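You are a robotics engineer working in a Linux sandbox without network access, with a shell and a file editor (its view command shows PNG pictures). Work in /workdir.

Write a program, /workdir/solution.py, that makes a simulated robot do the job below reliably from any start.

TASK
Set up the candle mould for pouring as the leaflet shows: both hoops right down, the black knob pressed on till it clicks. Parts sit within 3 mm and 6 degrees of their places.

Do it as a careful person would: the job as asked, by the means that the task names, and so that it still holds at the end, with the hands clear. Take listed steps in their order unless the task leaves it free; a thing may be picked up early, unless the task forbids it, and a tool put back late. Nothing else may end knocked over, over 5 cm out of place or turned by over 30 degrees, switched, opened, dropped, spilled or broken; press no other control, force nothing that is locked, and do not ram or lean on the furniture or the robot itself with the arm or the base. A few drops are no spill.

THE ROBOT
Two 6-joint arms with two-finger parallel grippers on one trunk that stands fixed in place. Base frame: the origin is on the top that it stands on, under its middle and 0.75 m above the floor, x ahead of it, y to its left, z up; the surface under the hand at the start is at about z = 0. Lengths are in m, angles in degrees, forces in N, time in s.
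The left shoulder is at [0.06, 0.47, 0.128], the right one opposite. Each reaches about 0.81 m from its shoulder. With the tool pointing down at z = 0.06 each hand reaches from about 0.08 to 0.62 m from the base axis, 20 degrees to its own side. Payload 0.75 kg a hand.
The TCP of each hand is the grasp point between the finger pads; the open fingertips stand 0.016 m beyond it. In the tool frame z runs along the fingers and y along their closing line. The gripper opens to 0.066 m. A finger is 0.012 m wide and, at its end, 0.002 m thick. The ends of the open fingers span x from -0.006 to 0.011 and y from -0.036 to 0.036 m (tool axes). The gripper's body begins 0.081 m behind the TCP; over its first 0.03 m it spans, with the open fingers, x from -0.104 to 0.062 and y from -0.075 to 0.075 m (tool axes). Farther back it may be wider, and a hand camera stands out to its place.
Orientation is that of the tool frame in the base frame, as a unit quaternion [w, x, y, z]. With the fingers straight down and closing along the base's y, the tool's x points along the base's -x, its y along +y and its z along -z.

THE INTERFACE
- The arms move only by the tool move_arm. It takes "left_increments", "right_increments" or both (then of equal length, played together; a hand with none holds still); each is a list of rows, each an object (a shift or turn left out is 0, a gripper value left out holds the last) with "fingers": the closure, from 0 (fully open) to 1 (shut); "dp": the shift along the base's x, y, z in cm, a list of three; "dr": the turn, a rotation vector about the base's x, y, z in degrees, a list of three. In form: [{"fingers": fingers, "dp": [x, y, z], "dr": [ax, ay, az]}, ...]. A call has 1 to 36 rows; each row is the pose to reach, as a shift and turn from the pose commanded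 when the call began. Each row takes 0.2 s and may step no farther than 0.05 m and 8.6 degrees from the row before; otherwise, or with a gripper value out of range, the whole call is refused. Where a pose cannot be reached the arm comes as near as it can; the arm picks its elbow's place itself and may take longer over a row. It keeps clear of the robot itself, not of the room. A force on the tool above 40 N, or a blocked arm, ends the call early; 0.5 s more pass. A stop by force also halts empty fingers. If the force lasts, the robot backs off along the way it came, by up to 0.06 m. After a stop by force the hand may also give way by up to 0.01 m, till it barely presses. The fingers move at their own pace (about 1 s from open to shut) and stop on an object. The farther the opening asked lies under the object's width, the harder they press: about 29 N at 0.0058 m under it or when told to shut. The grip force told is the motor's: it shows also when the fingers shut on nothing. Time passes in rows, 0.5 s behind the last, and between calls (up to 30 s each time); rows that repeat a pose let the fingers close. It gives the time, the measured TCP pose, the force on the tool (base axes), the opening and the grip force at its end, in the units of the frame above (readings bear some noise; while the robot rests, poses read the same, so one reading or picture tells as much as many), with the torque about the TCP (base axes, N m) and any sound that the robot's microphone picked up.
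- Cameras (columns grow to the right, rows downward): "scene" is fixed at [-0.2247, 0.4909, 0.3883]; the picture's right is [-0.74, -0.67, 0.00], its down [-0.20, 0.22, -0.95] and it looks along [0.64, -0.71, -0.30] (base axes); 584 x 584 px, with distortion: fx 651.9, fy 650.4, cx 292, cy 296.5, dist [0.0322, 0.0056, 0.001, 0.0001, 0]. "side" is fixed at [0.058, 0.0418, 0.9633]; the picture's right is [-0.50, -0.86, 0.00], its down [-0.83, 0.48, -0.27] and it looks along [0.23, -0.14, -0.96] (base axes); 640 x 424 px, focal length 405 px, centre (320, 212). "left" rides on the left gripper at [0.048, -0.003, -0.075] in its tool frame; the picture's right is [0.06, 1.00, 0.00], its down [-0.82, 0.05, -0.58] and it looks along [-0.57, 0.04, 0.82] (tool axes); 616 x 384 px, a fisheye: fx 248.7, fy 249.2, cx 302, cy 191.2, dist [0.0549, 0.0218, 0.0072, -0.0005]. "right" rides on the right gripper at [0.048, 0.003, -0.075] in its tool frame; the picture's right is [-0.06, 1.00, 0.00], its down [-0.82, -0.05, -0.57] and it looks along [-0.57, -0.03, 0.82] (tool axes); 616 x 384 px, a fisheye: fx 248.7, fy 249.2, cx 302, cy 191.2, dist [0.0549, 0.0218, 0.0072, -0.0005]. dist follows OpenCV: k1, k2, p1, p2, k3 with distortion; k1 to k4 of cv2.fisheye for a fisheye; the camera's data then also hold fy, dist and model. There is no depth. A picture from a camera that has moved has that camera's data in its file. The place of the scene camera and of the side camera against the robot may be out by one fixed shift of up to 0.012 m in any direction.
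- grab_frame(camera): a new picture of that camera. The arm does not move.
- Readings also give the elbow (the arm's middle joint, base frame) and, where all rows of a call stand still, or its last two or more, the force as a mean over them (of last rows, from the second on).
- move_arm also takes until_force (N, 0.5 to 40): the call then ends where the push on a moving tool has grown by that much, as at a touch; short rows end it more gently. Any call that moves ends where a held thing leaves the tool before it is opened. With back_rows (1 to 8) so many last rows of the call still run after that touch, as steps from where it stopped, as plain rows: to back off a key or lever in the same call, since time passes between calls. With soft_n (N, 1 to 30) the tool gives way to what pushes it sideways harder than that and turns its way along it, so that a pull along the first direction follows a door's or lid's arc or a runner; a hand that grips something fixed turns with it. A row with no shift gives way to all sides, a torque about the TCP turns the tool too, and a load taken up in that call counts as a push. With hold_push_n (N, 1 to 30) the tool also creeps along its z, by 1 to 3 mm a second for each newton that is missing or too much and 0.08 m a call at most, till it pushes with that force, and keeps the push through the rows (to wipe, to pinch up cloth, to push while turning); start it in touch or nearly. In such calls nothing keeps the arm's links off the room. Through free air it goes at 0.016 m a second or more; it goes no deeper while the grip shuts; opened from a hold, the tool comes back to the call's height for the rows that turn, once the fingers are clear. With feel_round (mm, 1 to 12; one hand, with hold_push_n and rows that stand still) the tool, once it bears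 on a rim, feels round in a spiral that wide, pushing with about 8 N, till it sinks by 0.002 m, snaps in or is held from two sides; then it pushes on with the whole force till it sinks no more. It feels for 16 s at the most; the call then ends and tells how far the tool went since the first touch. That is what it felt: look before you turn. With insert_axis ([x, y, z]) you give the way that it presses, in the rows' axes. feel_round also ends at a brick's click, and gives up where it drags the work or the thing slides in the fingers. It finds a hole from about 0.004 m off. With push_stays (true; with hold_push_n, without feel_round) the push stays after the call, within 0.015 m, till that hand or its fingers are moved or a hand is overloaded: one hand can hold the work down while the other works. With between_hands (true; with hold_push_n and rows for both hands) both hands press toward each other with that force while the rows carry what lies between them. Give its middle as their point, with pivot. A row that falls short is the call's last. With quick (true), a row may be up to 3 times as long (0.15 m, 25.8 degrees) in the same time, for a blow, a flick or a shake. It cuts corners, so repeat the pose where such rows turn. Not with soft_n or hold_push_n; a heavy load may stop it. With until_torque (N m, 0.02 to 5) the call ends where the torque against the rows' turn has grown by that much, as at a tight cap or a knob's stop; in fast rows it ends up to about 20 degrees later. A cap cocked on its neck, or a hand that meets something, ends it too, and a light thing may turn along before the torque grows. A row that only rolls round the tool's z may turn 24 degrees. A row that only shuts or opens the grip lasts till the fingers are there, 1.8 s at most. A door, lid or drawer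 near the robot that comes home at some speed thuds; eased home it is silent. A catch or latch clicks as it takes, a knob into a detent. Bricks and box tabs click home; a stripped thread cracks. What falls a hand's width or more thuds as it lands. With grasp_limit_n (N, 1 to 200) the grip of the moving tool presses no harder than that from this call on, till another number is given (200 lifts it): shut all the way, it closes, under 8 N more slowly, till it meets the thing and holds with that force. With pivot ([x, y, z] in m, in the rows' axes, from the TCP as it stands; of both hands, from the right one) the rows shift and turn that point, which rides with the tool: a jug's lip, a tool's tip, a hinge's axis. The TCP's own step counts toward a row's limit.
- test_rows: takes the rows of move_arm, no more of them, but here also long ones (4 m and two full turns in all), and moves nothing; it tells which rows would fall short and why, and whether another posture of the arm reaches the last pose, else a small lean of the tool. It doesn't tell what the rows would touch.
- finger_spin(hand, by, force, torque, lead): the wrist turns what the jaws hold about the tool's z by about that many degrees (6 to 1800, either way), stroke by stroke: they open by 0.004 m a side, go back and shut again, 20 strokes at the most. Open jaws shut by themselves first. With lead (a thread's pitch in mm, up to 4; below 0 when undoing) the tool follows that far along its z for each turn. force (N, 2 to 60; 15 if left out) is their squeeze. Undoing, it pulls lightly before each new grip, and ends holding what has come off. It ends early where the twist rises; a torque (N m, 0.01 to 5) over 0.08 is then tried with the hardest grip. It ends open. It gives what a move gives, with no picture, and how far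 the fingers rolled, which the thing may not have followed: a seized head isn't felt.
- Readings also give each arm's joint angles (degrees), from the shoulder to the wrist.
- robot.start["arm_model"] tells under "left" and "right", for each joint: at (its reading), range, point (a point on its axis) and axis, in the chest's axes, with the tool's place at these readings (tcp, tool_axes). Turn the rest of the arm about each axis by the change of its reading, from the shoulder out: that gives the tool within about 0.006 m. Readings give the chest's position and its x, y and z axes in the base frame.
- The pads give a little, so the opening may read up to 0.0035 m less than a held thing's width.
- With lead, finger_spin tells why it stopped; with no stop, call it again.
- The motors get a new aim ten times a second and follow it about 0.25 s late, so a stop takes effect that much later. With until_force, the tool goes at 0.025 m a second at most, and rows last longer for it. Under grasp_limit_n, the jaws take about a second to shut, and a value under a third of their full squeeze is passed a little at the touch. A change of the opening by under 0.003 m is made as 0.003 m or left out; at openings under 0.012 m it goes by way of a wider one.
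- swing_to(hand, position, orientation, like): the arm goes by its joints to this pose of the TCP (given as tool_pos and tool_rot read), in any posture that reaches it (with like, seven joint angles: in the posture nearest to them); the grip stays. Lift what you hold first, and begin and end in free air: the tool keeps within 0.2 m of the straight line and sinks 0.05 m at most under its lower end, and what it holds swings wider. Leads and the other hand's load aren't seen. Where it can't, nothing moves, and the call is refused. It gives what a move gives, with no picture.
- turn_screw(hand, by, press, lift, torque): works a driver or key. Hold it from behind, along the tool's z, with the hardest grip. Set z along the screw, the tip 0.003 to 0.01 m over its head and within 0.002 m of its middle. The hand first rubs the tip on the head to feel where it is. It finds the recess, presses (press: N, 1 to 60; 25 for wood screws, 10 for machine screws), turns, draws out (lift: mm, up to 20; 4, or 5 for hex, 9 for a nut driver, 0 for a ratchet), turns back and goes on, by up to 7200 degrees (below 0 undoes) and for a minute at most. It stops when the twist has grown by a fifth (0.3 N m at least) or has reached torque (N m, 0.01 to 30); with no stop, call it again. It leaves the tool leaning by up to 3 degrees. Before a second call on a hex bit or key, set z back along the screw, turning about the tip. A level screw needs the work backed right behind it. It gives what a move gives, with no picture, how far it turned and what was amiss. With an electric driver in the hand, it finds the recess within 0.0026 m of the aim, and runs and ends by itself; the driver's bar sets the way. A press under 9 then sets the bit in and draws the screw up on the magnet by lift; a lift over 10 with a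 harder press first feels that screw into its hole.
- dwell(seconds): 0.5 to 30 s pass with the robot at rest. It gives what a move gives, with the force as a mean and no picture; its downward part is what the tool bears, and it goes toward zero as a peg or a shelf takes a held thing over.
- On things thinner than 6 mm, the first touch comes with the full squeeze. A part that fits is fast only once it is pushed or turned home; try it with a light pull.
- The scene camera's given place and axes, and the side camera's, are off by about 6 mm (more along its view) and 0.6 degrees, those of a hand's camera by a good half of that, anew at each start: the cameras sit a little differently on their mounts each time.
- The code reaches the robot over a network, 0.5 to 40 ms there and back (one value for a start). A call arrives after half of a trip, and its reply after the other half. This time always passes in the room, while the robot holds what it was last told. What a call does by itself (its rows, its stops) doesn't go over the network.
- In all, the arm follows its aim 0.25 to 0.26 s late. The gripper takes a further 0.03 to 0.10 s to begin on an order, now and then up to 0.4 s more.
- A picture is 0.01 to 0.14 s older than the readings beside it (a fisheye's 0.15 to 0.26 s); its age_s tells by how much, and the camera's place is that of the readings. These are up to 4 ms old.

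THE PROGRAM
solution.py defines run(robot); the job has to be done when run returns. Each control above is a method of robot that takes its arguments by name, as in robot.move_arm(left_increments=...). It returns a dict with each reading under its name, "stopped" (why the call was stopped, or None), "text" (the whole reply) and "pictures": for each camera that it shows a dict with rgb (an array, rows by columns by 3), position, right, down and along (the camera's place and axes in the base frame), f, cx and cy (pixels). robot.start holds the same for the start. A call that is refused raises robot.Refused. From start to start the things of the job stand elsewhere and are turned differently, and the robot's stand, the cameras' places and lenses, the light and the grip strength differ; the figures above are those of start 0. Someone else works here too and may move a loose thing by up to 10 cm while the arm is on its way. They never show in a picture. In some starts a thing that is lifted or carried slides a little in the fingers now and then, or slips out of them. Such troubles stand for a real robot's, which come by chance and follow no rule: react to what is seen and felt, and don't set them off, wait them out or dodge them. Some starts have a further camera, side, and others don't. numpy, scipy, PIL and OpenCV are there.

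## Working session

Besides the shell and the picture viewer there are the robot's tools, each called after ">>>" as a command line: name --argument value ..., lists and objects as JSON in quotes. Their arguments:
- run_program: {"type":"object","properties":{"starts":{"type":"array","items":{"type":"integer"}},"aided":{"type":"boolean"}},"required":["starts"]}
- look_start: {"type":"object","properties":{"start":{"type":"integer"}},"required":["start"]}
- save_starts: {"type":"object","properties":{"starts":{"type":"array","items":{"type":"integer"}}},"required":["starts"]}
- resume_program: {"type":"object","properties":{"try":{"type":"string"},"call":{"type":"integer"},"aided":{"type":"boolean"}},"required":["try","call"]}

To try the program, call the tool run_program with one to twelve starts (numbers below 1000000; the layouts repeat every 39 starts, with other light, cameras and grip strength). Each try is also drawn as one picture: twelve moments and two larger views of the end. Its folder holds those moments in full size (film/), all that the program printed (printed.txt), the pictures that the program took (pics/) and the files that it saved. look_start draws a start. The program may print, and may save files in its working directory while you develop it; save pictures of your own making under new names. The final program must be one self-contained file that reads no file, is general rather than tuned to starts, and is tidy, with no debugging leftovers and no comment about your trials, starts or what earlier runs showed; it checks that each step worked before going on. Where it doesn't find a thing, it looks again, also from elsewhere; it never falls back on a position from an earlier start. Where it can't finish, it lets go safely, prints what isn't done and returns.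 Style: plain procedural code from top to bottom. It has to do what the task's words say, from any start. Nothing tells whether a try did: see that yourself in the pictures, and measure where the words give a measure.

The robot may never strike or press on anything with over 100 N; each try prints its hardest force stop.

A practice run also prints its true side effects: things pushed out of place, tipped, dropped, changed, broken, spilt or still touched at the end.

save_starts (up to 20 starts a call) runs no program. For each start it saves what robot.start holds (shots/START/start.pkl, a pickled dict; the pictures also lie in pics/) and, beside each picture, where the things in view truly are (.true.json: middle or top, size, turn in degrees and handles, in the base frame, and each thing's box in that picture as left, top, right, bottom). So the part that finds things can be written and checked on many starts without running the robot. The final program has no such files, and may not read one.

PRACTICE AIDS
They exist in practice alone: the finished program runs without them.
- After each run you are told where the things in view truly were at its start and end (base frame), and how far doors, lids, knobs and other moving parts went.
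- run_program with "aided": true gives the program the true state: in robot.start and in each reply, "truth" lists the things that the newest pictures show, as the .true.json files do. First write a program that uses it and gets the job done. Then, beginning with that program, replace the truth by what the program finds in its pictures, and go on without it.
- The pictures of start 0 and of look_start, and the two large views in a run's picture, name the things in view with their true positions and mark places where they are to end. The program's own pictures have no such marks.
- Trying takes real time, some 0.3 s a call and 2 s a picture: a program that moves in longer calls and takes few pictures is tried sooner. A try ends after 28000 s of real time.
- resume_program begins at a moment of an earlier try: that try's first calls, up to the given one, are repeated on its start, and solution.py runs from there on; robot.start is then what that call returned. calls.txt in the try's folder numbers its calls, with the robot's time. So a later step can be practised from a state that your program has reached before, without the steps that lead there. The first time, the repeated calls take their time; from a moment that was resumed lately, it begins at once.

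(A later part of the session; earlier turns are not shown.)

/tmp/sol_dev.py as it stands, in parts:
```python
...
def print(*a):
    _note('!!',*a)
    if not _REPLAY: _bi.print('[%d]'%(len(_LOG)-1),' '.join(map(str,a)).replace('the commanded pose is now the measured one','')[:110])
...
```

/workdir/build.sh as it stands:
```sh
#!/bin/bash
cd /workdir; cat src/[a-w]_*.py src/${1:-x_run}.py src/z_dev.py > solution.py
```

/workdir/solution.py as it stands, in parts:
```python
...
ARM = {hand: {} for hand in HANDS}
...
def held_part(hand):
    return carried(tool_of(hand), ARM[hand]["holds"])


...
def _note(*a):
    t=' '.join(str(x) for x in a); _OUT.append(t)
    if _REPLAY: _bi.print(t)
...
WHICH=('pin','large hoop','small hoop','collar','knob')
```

View /workdir/runs/026_start160/film.png

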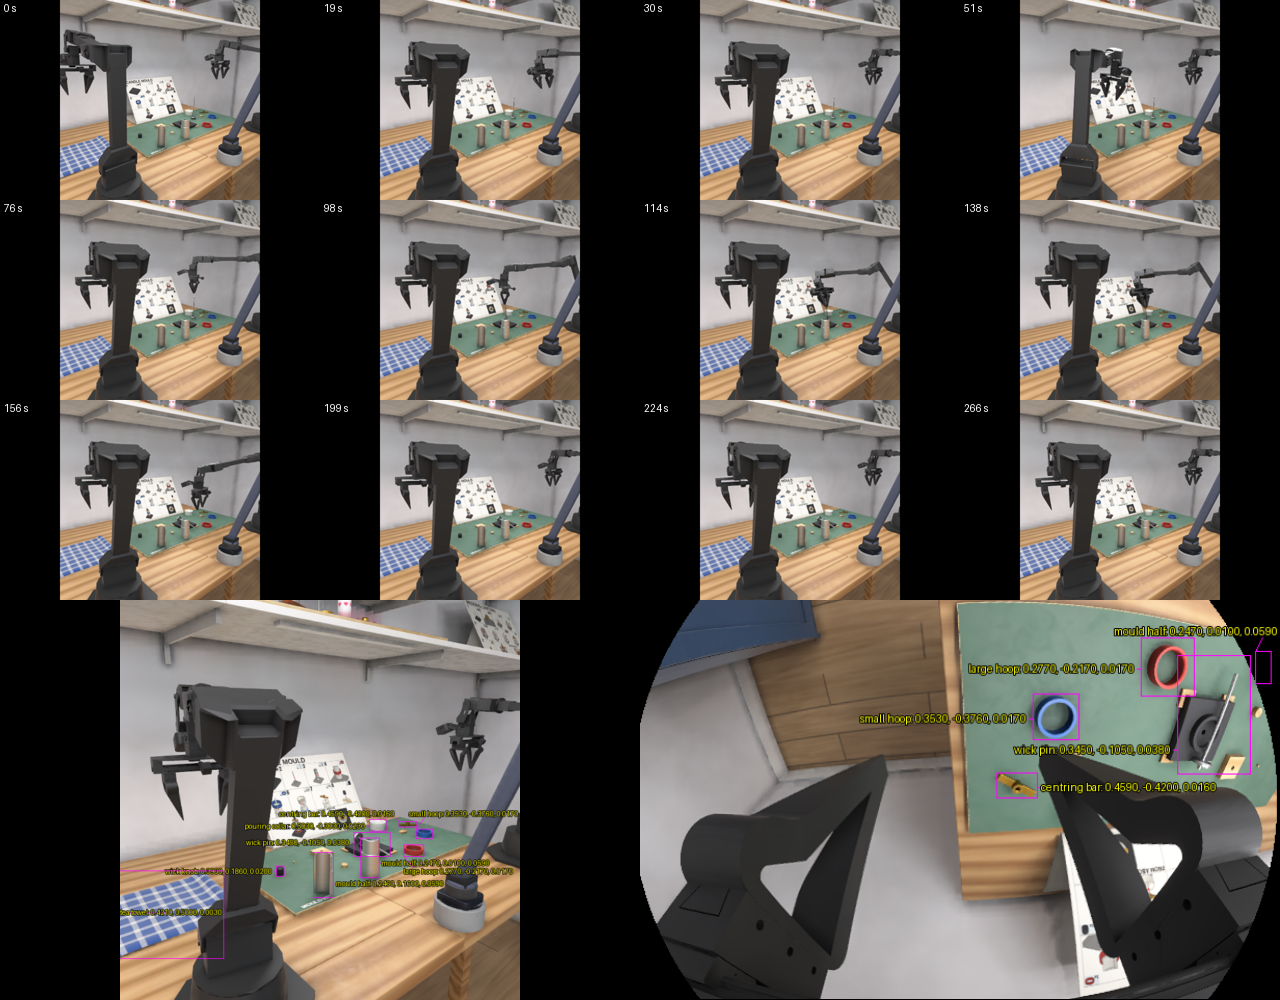

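```bash
cd /workdir; python3 - <<'EOF'
import glob,re
for d in sorted(glob.glob('runs/01[6-9]*')+glob.glob('runs/02[0-5]*')):
    for l in open(d+'/notes.txt'):
        if l.startswith('  held'):
            a=[abs(float(x)) for x in re.findall(r'-?\d+\.\d',l[l.index('change'):])]
            if max(a[:3])>3 or max(a[3:])>4.5: print(d[5:],l.strip()[:130])
        if 'left the tool' in l and l.startswith('!!'): print(d[5:],'   SLIP',l.strip()[:70])
EOF
```

```text
016_start46 held pic17 pin 0.40/140 at (-2.2 -1.5 46.6) change (1.1 -0.8 -4.5) (0.1 -1.0 -0.4)
016_start48 held pic18 first half 0.36/116 at (0.7 -43.0 56.2) change (-13.9 -0.1 -9.5) (0.0 -11.1 -1.4)
016_start48 held pic19 first half 0.29/95 at (-0.6 -5.8 47.7) change (0.5 1.2 -3.3) (-0.6 -0.5 -1.5)
017_start38    SLIP !! first half: the right arm was stopped: stopped in row 5 (right hand
017_start45    SLIP !! first half: the right arm was stopped: stopped in row 5 (right hand
017_start8 held pic26 second half 0.71/243 at (2.1 56.7 46.9) change (-1.3 -0.3 1.8) (0.1 0.5 6.3)
018_start37 held pic34 large hoop 0.75/362 at (0.1 -0.6 183.0) change (-1.0 -0.1 5.8) (0.2 0.2 0.0)
018_start37 held pic49 bar 0.59/139 at (2.2 -5.4 183.4) change (6.3 -0.2 0.7) (0.6 -5.2 -0.3)
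018_start38    SLIP !! first half: the right arm was stopped: stopped in row 24 (right han
018_start38 held pic48 collar 0.70/349 at (1.2 3.2 187.1) change (-4.2 0.1 -3.4) (0.1 -6.6 0.0)
018_start38    SLIP !! bar: the right arm was stopped: stopped in row 5 (right hand): the 
019_start14    SLIP !! second half: the left arm was stopped: stopped in row 9 (left hand)
019_start14    SLIP !! bar: the right arm was stopped: stopped in row 5 (right hand): the 
019_start38    SLIP !! first half: the right arm was stopped: stopped in row 33 (right han
019_start38 held pic50 collar 0.70/362 at (0.9 1.0 187.7) change (-3.0 0.2 -3.7) (-0.1 -3.1 -0.1)
019_start40 held pic36 small hoop 0.37/162 at (2.1 3.6 189.4) change (-2.9 -0.1 1.5) (0.2 -13.0 0.0)
019_start51 held pic31 large hoop 0.82/416 at (-0.3 -1.1 184.7) change (-0.8 -0.0 4.0) (0.1 -0.9 0.0)
019_start51    SLIP !! bar: the right arm was stopped: stopped in row 5 (right hand): the 
020_start40 held pic40 small hoop 0.43/187 at (2.7 3.5 187.5) change (-3.6 0.2 0.7) (-0.9 -21.9 -0.4)
020_start64    SLIP !! bar: the right arm was stopped: stopped in row 5 (right hand): the 
020_start66 held pic55 bar 0.57/122 at (-0.4 1.1 179.2) change (0.0 0.2 0.5) (-0.4 -0.1 5.0)
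022_start81 held pic25 second half 0.76/281 at (0.1 57.5 49.5) change (-0.1 -0.1 -3.8) (0.2 0.0 1.1)
022_start90 held pic41 small hoop 0.40/181 at (-0.7 -0.1 127.4) change (0.3 0.2 6.6) (-0.6 -2.1 -0.0)
025_start141 held pic14 pin 0.54/225 at (-1.6 -2.0 42.7) change (1.0 -0.1 -4.0) (0.0 2.1 0.1)
025_start143    SLIP !! second half: the right arm was stopped: stopped in row 6 (right han
```

```bash
cd /workdir; cat > dev/hook_drop2.py <<'EOF'

# dev: drop parts once, somewhere on the way to the mould
_drive=drive; _seat_part=seat_part; _DROPPED=set(); _ARMED=[]
def seat_part(robot,hand,name,yaw):
    if name in WHICH and name not in _DROPPED: _ARMED.append(name)
    _seat_part(robot,hand,name,yaw)
def drive(robot,hand,path,fingers=None,free=True):
    if _ARMED and ARM[hand]['holds']:
        name=_ARMED.pop(); _DROPPED.add(name)
        rng=np.random.default_rng(int(ARM['left']['lens']['focal'][0]*1000)+len(name))
        k=max(1,int(len(path)*rng.uniform(0.45,1.0)))
        _drive(robot,hand,path[:k],fingers,free)
        _note('  DROP',name,held_part(hand)['p'].round(3),k,len(path))
        _drive(robot,hand,(path[k:]+[path[-1]]*3)[:3],0.0,False)
        raise RuntimeError('dropped by the harness')
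    return _drive(robot,hand,path,fingers,free)
_install=install
def install(robot,name):
    return name in UPTO and _install(robot,name)
EOF
./build.sh; cat dev/hook_drop2.py >> solution.py; echo "WHICH=('first half','second half'); UPTO=('pin',)+WHICH" >> solution.py
```

```text
(no output)
```

>>> run_program --starts '[156,157,158,160,161,163,164,166]'

```text
start 156: the program ran to its end; ended at 327 s after 145 calls; force stops 0; side effects: none; picture: runs/027_start156/film.png
truly, at the start (base frame, m): wick pin middle [0.486, -0.127, 0.087], turned 5.0 degrees; mould half middle [0.293, 0.003, 0.059], turned -43.0 degrees; mould half middle [0.254, 0.129, 0.059], turned -46.0 degrees; large hoop middle [0.222, -0.214, 0.017], turned 58.0 degrees; small hoop middle [0.319, -0.229, 0.017], turned 72.0 degrees; pouring collar middle [0.499, -0.246, 0.023], turned 115.0 degrees; centring bar middle [0.448, -0.342, 0.016], turned -111.0 degrees; wick knob middle [0.396, 0.182, 0.02], turned 13.0 degrees; tea towel middle [0.421, 0.5, 0.003], its own corners [[0.536, 0.667, 0.001], [0.531, 0.665, 0.003], [0.532, 0.659, 0.004], [0.532, 0.654, 0.006]], 26% lying open; mould base middle [0.365, -0.115, 0.022], turned -90.0 degrees; mould kit board middle [0.385, -0.115, 0.011], turned -90.0 degrees
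truly, at the end (base frame, m): wick pin middle [0.365, -0.115, 0.093], turned 22.0 degrees; mould half middle [0.365, -0.126, 0.075], turned -89.0 degrees; mould half middle [0.365, -0.103, 0.075], turned 90.0 degrees; large hoop middle [0.222, -0.214, 0.017], turned 58.0 degrees; small hoop middle [0.319, -0.229, 0.017], turned 72.0 degrees; pouring collar middle [0.499, -0.246, 0.023], turned 115.0 degrees; centring bar middle [0.448, -0.342, 0.016], turned -111.0 degrees; wick knob middle [0.396, 0.182, 0.02], turned 13.0 degrees; tea towel middle [0.421, 0.5, 0.003], its own corners [[0.536, 0.667, 0.001], [0.531, 0.665, 0.003], [0.532, 0.659, 0.004], [0.532, 0.654, 0.006]], 26% lying open
[59] first half: dropped by the harness
[113] second half: dropped by the harness
[145] Not done: large hoop, small hoop, collar, bar, knob

start 157: the program ran to its end; ended at 257 s after 96 calls; force stops 0; side effects: none; picture: runs/027_start157/film.png
truly, at the start (base frame, m): wick pin middle [0.43, -0.009, 0.087], turned -45.0 degrees; mould half middle [0.286, 0.07, 0.059], turned -8.0 degrees; mould half middle [0.196, -0.203, 0.059], turned 141.0 degrees; large hoop middle [0.198, -0.299, 0.017], turned -140.0 degrees; small hoop middle [0.176, -0.39, 0.017], turned -95.0 degrees; pouring collar middle [0.436, -0.23, 0.023], turned -32.0 degrees; centring bar middle [0.436, -0.467, 0.016], turned -50.0 degrees; wick knob middle [0.407, 0.062, 0.02], turned -43.0 degrees; tea towel middle [0.372, 0.4, 0.003], its own corners [[0.486, 0.567, 0.001], [0.481, 0.565, 0.003], [0.482, 0.558, 0.004], [0.482, 0.554, 0.006]], 26% lying open; mould base middle [0.315, -0.215, 0.022], turned -90.0 degrees; mould kit board middle [0.335, -0.215,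 0.011], turned -90.0 degrees; mould leaflet middle [0.62, -0.215, 0.133], turned -90.0 degrees; thumb nut middle [0.465, -0.39, 0.667], turned -90.0 degrees; thumb nut middle [0.465, -0.335, 0.667], turned -90.0 degrees; thumb nut middle [0.465, -0.445, 0.667], turned -90.0 degrees; ball finial middle [0.41, -0.26, 0.672], turned -90.0 degrees
truly, at the end (base frame, m): wick pin middle [0.315, -0.215, 0.093], turned -60.0 degrees; mould half middle [0.286, 0.07, 0.059], turned -8.0 degrees; mould half middle [0.267, -0.253, 0.075], turned -143.0 degrees; large hoop middle [0.198, -0.299, 0.017], turned -140.0 degrees; small hoop middle [0.176, -0.39, 0.017], turned -95.0 degrees; pouring collar middle [0.436, -0.23, 0.023], turned -32.0 degrees; centring bar middle [0.436, -0.467, 0.016], turned -50.0 degrees; wick knob middle [0.407, 0.062, 0.02], turned -43.0 degrees; tea towel middle [0.372, 0.4, 0.003], its own corners [[0.486, 0.567, 0.001], [0.481, 0.565, 0.003], [0.482, 0.558, 0.004], [0.482, 0.554, 0.006]], 26% lying open; mould base middle [0.315, -0.215, 0.022], turned -90.0 degrees; mould kit board middle [0.335, -0.215, 0.011], turned -90.0 degrees; thumb nut middle [0.465, -0.5, 0.667], turned -90.0 degrees
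[62] first half: dropped by the harness
[95] first half: it is nowhere to be seen
[96] Not done: first half, second half, large hoop, small hoop, collar, bar, knob

start 158: the program ran to its end; ended at 331 s after 146 calls; force stops 0; side effects: none; picture: runs/027_start158/film.png
truly, at the start (base frame, m): wick pin middle [0.342, -0.077, 0.087], turned -175.0 degrees; mould half middle [0.263, -0.062, 0.059], turned -158.0 degrees; mould half middle [0.235, 0.039, 0.059], turned 13.0 degrees; large hoop middle [0.285, -0.3, 0.017], turned -175.0 degrees; small hoop middle [0.266, -0.425, 0.017], turned -177.0 degrees; pouring collar middle [0.428, -0.269, 0.023], turned -151.0 degrees; centring bar middle [0.365, -0.483, 0.016], turned 36.0 degrees; wick knob middle [0.436, 0.116, 0.02], turned 73.0 degrees; tea towel middle [0.422, 0.45, 0.003], its own corners [[0.536, 0.617, 0.001], [0.531, 0.615, 0.003], [0.532, 0.608, 0.004], [0.532, 0.604, 0.006]], 26% lying open; mould base middle [0.365, -0.165, 0.022], turned -90.0 degrees; mould kit board middle [0.385, -0.165, 0.011], turned -90.0 degrees; mould leaflet middle [0.669, -0.182, 0.133], turned -91.0 degrees
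truly, at the end (base frame, m): wick pin middle [0.365, -0.165, 0.093], turned -176.0 degrees; mould half middle [0.366, -0.153, 0.075], turned 89.0 degrees; mould half middle [0.365, -0.176, 0.075], turned -91.0 degrees; large hoop middle [0.285, -0.3, 0.017], turned -175.0 degrees; small hoop middle [0.266, -0.425, 0.017], turned -177.0 degrees; pouring collar middle [0.428, -0.269, 0.023], turned -151.0 degrees; centring bar middle [0.365, -0.483, 0.016], turned 36.0 degrees; wick knob middle [0.436, 0.116, 0.02], turned 73.0 degrees; tea towel middle [0.422, 0.45, 0.003], its own corners [[0.536, 0.617, 0.001], [0.531, 0.615, 0.003], [0.532, 0.608, 0.004], [0.532, 0.604, 0.006]], 26% lying open; mould base middle [0.365, -0.165, 0.022], turned -90.0 degrees; mould kit board middle [0.385, -0.165, 0.011], turned -90.0 degrees
[56] first half: dropped by the harness
[72] first half: the right arm was stopped: stopped in row 5 (right hand): the held thing left the tool; 
[107] second half: dropped by the harness
[146] Not done: large hoop, small hoop, collar, bar, knob

start 160: the program ran to its end; ended at 396 s after 160 calls; force stops 0; side effects: none; picture: runs/027_start160/film.png
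truly, at the start (base frame, m): wick pin middle [0.419, -0.256, 0.087], turned 161.0 degrees; mould half middle [0.246, 0.01, 0.059], turned 124.0 degrees; mould half middle [0.246, 0.16, 0.059], turned -64.0 degrees; large hoop middle [0.277, -0.217, 0.017], turned 94.0 degrees; small hoop middle [0.353, -0.376, 0.017], turned 144.0 degrees; pouring collar middle [0.503, -0.304, 0.023], turned 73.0 degrees; centring bar middle [0.459, -0.421, 0.016], turned -122.0 degrees; wick knob middle [0.396, 0.186, 0.02], turned 12.0 degrees; tea towel middle [0.421, 0.5, 0.003], its own corners [[0.536, 0.667, 0.001], [0.531, 0.665, 0.003], [0.532, 0.659, 0.004], [0.532, 0.654, 0.006]], 26% lying open; mould base middle [0.365, -0.115, 0.022], turned -90.0 degrees; mould kit board middle [0.385, -0.115, 0.011], turned -90.0 degrees
truly, at the end (base frame, m): wick pin middle [0.365, -0.114, 0.093], turned 176.0 degrees; mould half middle [0.366, -0.126, 0.075], turned -91.0 degrees; mould half middle [0.366, -0.103, 0.075], turned 89.0 degrees; large hoop middle [0.277, -0.217, 0.017], turned 94.0 degrees; small hoop middle [0.353, -0.376, 0.017], turned 144.0 degrees; pouring collar middle [0.503, -0.304, 0.023], turned 73.0 degrees; centring bar middle [0.459, -0.421, 0.016], turned -122.0 degrees; wick knob middle [0.396, 0.186, 0.02], turned 12.0 degrees; tea towel middle [0.421, 0.5, 0.003], its own corners [[0.536, 0.667, 0.001], [0.531, 0.665, 0.003], [0.532, 0.659, 0.004], [0.532, 0.654, 0.006]], 26% lying open
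[59] first half: dropped by the harness
[129] second half: dropped by the harness
[160] Not done: large hoop, small hoop, collar, bar, knob

start 161: the program ran to its end; ended at 423 s after 168 calls; force stops 0; side effects: none; picture: runs/027_start161/film.png
truly, at the start (base frame, m): wick pin middle [0.488, -0.029, 0.087], turned -169.0 degrees; mould half middle [0.277, 0.102, 0.059], turned 164.0 degrees; mould half middle [0.33, 0.063, 0.059], turned 96.0 degrees; large hoop middle [0.315, -0.245, 0.017], turned -90.0 degrees; small hoop middle [0.23, -0.316, 0.017], turned 3.0 degrees; pouring collar middle [0.513, -0.196, 0.023], turned -60.0 degrees; centring bar middle [0.493, -0.37, 0.016], turned 52.0 degrees; wick knob middle [0.385, 0.119, 0.02], turned 63.0 degrees; mould base middle [0.365, -0.115, 0.022], turned -90.0 degrees; mould kit board middle [0.385, -0.115, 0.011], turned -90.0 degrees; mould leaflet middle [0.67, -0.115, 0.133], turned -90.0 degrees
truly, at the end (base frame, m): wick pin middle [0.365, -0.115, 0.093], turned -169.0 degrees; mould half middle [0.365, -0.103, 0.075], turned 90.0 degrees; mould half middle [0.365, -0.127, 0.075], turned -90.0 degrees; large hoop middle [0.315, -0.245, 0.017], turned -90.0 degrees; small hoop middle [0.23, -0.316, 0.017], turned 3.0 degrees; pouring collar middle [0.513, -0.196, 0.023], turned -60.0 degrees; centring bar middle [0.493, -0.37, 0.016], turned 52.0 degrees; wick knob middle [0.385, 0.119, 0.02], turned 63.0 degrees; tea towel middle [0.422, 0.5, 0.003], its own corners [[0.536, 0.667, 0.001], [0.531, 0.665, 0.003], [0.532, 0.658, 0.004], [0.532, 0.654, 0.006]], 26% lying open
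[66] first half: dropped by the harness
[121] second half: dropped by the harness
[168] Not done: large hoop, small hoop, collar, bar, knob

start 163: the program ran to its end; ended at 369 s after 92 calls; force stops 0; side effects: mould shell is still touched; picture: runs/027_start163/film.png
truly, at the start (base frame, m): wick pin middle [0.487, 0.064, 0.087], turned 136.0 degrees; mould half middle [0.257, -0.131, 0.059], turned 175.0 degrees; mould half middle [0.224, 0.03, 0.059], turned 82.0 degrees; large hoop middle [0.303, -0.223, 0.017], turned 61.0 degrees; small hoop middle [0.243, -0.35, 0.017], turned -18.0 degrees; pouring collar middle [0.468, -0.222, 0.023], turned 100.0 degrees; centring bar middle [0.47, -0.398, 0.016], turned 124.0 degrees; wick knob middle [0.485, 0.149, 0.02], turned -12.0 degrees; tea towel middle [0.421, 0.5, 0.003], its own corners [[0.536, 0.667, 0.001], [0.531, 0.665, 0.003], [0.532, 0.659, 0.004], [0.532, 0.654, 0.006]], 26% lying open; mould base middle [0.365, -0.115, 0.022], turned -90.0 degrees; mould kit board middle [0.385, -0.115, 0.011], turned -90.0 degrees
truly, at the end (base frame, m): wick pin middle [0.365, -0.114, 0.093], turned 30.0 degrees; mould half middle [0.257, -0.131, 0.059], turned 175.0 degrees; mould half middle [0.32, -0.193, 0.039], turned 87.0 degrees; large hoop middle [0.29, -0.261, 0.017], turned 51.0 degrees; small hoop middle [0.243, -0.35, 0.017], turned -18.0 degrees; pouring collar middle [0.468, -0.222, 0.023], turned 100.0 degrees; centring bar middle [0.47, -0.398, 0.016], turned 124.0 degrees; wick knob middle [0.485, 0.149, 0.02], turned -12.0 degrees; mould base middle [0.365, -0.115, 0.022], turned -90.0 degrees; mould kit board middle [0.385, -0.115, 0.011], turned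 -90.0 degrees; tea towel middle [0.421, 0.5, 0.003], its own corners [[0.536, 0.667, 0.001], [0.531, 0.665, 0.003], [0.532, 0.659, 0.004], [0.532, 0.654, 0.006]], 26% lying open; mould leaflet middle [0.67, -0.115, 0.133], turned -90.0 degrees
[55] first half: dropped by the harness
[70] first half: there is no place to put it
[71] first half: there is no place to put it
[72] first half: there is no place to put it
[73] first half: there is no place to put it
[74] first half: there is no place to put it
[75] first half: there is no place to put it
[76] first half: there is no place to put it
[77] first half: there is no place to put it
[78] first half: there is no place to put it
[79] first half: there is no place to put it
[80] first half: there is no place to put it
[81] first half: there is no place to put it
[82] first half: there is no place to put it
[83] first half: there is no place to put it
[84] first half: there is no place to put it
[85] first half: there is no place to put it
[86] first half: there is no place to put it
[87] first half: there is no place to put it
[88] first half: there is no place to put it
[89] first half: there is no place to put it
[89] clearing up: there is no place to put it
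[90] clearing up: there is no place to put it
[91] clearing up: there is no place to put it
[92] clearing up: there is no place to put it
[92] Not done: first half, second half, large hoop, small hoop, collar, bar, knob

start 164: the program ran to its end; ended at 384 s after 135 calls; force stops 0; side effects: none; picture: runs/027_start164/film.png
truly, at the start (base frame, m): wick pin middle [0.498, 0.078, 0.087], turned 35.0 degrees; mould half middle [0.268, -0.091, 0.059], turned -31.0 degrees; mould half middle [0.343, 0.145, 0.059], turned -169.0 degrees; large hoop middle [0.239, -0.226, 0.017], turned -177.0 degrees; small hoop middle [0.223, -0.322, 0.017], turned -83.0 degrees; pouring collar middle [0.508, -0.055, 0.023], turned -27.0 degrees; centring bar middle [0.507, -0.375, 0.016], turned -115.0 degrees; wick knob middle [0.416, 0.209, 0.02], turned 41.0 degrees; mould base middle [0.365, -0.115, 0.022], turned -90.0 degrees; mould kit board middle [0.385, -0.115, 0.011], turned -90.0 degrees; mould leaflet middle [0.67, -0.115, 0.133], turned -90.0 degrees
truly, at the end (base frame, m): wick pin middle [0.365, -0.115, 0.093], turned 138.0 degrees; mould half middle [0.287, -0.095, 0.029], turned -37.0 degrees; mould half middle [0.343, 0.145, 0.059], turned -169.0 degrees; large hoop middle [0.236, -0.214, 0.017], turned -170.0 degrees; small hoop middle [0.223, -0.322, 0.017], turned -83.0 degrees; pouring collar middle [0.508, -0.055, 0.023], turned -27.0 degrees; centring bar middle [0.507, -0.375, 0.016], turned -115.0 degrees; wick knob middle [0.416, 0.209, 0.02], turned 41.0 degrees; tea towel middle [0.421, 0.5, 0.003], its own corners [[0.536, 0.667, 0.001], [0.531, 0.665, 0.003], [0.532, 0.659, 0.004], [0.532, 0.654, 0.006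]], 26% lying open
[57] first half: dropped by the harness
[73] first half: the fingers missed it
[100] first half: it isn't where it was
[106] first half: neither hand can get at it
[110] first half: neither hand can get at it
[114] first half: neither hand can get at it
[118] first half: neither hand can get at it
[122] first half: neither hand can get at it
[126] first half: neither hand can get at it
[130] first half: neither hand can get at it
[134] first half: neither hand can get at it
[135] Not done: first half, second half, large hoop, small hoop, collar, bar, knob

start 166: the program ran to its end; ended at 417 s after 130 calls; force stops 0; side effects: mould shell is still touched; picture: runs/027_start166/film.png
truly, at the start (base frame, m): wick pin middle [0.36, 0.107, 0.087], turned 40.0 degrees; mould half middle [0.267, 0.096, 0.059], turned 179.0 degrees; mould half middle [0.26, -0.17, 0.059], turned -138.0 degrees; large hoop middle [0.247, -0.251, 0.017], turned -62.0 degrees; small hoop middle [0.319, -0.396, 0.017], turned -42.0 degrees; pouring collar middle [0.504, -0.294, 0.023], turned -173.0 degrees; centring bar middle [0.487, -0.407, 0.016], turned -19.0 degrees; wick knob middle [0.429, 0.167, 0.02], turned 11.0 degrees; tea towel middle [0.422, 0.5, 0.003], its own corners [[0.536, 0.667, 0.001], [0.531, 0.665, 0.003], [0.532, 0.658, 0.004], [0.532, 0.654, 0.006]], 26% lying open; mould base middle [0.365, -0.115, 0.022], turned -90.0 degrees; mould kit board middle [0.385, -0.115, 0.011], turned -90.0 degrees; ball finial middle [0.46, -0.16, 0.672], turned -90.0 degrees
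truly, at the end (base frame, m): wick pin middle [0.365, -0.115, 0.093], turned 28.0 degrees; mould half middle [0.267, 0.096, 0.059], turned 179.0 degrees; mould half middle [0.396, -0.256, 0.041], turned 180.0 degrees; large hoop middle [0.247, -0.251, 0.017], turned -62.0 degrees; small hoop middle [0.319, -0.396, 0.017], turned -42.0 degrees; pouring collar middle [0.504, -0.294, 0.023], turned -173.0 degrees; centring bar middle [0.487, -0.407, 0.016], turned -19.0 degrees; wick knob middle [0.429, 0.167, 0.02], turned 12.0 degrees; mould base middle [0.365, -0.115, 0.022], turned -90.0 degrees; mould kit board middle [0.385, -0.115, 0.011], turned -90.0 degrees; tea towel middle [0.422, 0.5, 0.003], its own corners [[0.536, 0.667, 0.001], [0.531, 0.665, 0.003], [0.532, 0.658, 0.004], [0.532, 0.654, 0.006]], 26% lying open; mould leaflet middle [0.67, -0.115, 0.133], turned -90.0 degrees
[79] first half: dropped by the harness
[96] first half: the right arm was stopped: stopped in row 9 (right hand): the held thing left the tool; 
[111] first half: there is no place to put it
[112] first half: there is no place to put it
[113] first half: there is no place to put it
[114] first half: there is no place to put it
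[115] first half: there is no place to put it
[116] first half: there is no place to put it
[117] first half: there is no place to put it
[118] first half: there is no place to put it
[119] first half: there is no place to put it
[120] first half: there is no place to put it
[121] first half: there is no place to put it
[122] first half: there is no place to put it
[123] first half: there is no place to put it
[124] first half: there is no place to put it
[125] first half: there is no place to put it
[126] first half: there is no place to put it
[127] first half: there is no place to put it
[127] clearing up: there is no place to put it
[128] clearing up: there is no place to put it
[129] clearing up: there is no place to put it
[130] clearing up: there is no place to put it
[130] Not done: first half, second half, large hoop, small hoop, collar, bar, knob
```

```bash
cd /workdir; ls; wc -l src/*.py; cat build.sh; cat final.sh; cat mkresume.sh
```

```text
build.sh
dev
final.sh
mkresume.sh
pics
runs
shots
solution.py
src
src_016
src_018
src_019
src_020
src_022
src_025
start0
  260 src/a_shapes.py
  264 src/b_vision.py
  353 src/c_arms.py
  191 src/d_find.py
  308 src/e_plan.py
  377 src/f_do.py
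   40 src/x_run.py
    4 src/x_survey.py
   49 src/z_dev.py
 1846 total
#!/bin/bash
cd /workdir; cat src/[a-w]_*.py src/${1:-x_run}.py src/z_dev.py > solution.py
#!/bin/bash
cd /workdir; python3 - <<'PY'
import glob,re
parts=[open(f).read().strip('\n') for f in sorted(glob.glob('src/[a-w]_*.py'))+['src/x_run.py']]
s='\n\n\n'.join(parts)+'\n'
s=re.sub(r'^ +trace\(.*\)\n','',s,flags=re.M)
open('solution.py','w').write(s)
PY
#!/bin/bash
# mkresume.sh RUN CALL first_name [extra python file]
cd /workdir; { cat src/[a-w]_*.py src/x_run.py; [ -n "$4" ] && cat $4; cat <<P

def run(robot):
    _resume(robot,'$1/mark_$2.pkl'); heed(robot.start)
    todo = list(KINDS); todo = todo[todo.index("$3"):]
    if 'prelude' in globals(): prelude(robot)
    try:
        while todo and install(robot, todo[0]):
            todo.pop(0)
            if globals().get('ONLY') and len(KINDS)-len(todo)>=ONLY: break
    except (RuntimeError, LookupError) as trouble:
        print(f"{todo[0]}: {trouble}")
    stand_clear(robot)
    print("Not done: " + ", ".join(todo) if todo else "The mould is set up.")
P
cat src/z_dev.py; } > solution.py
```

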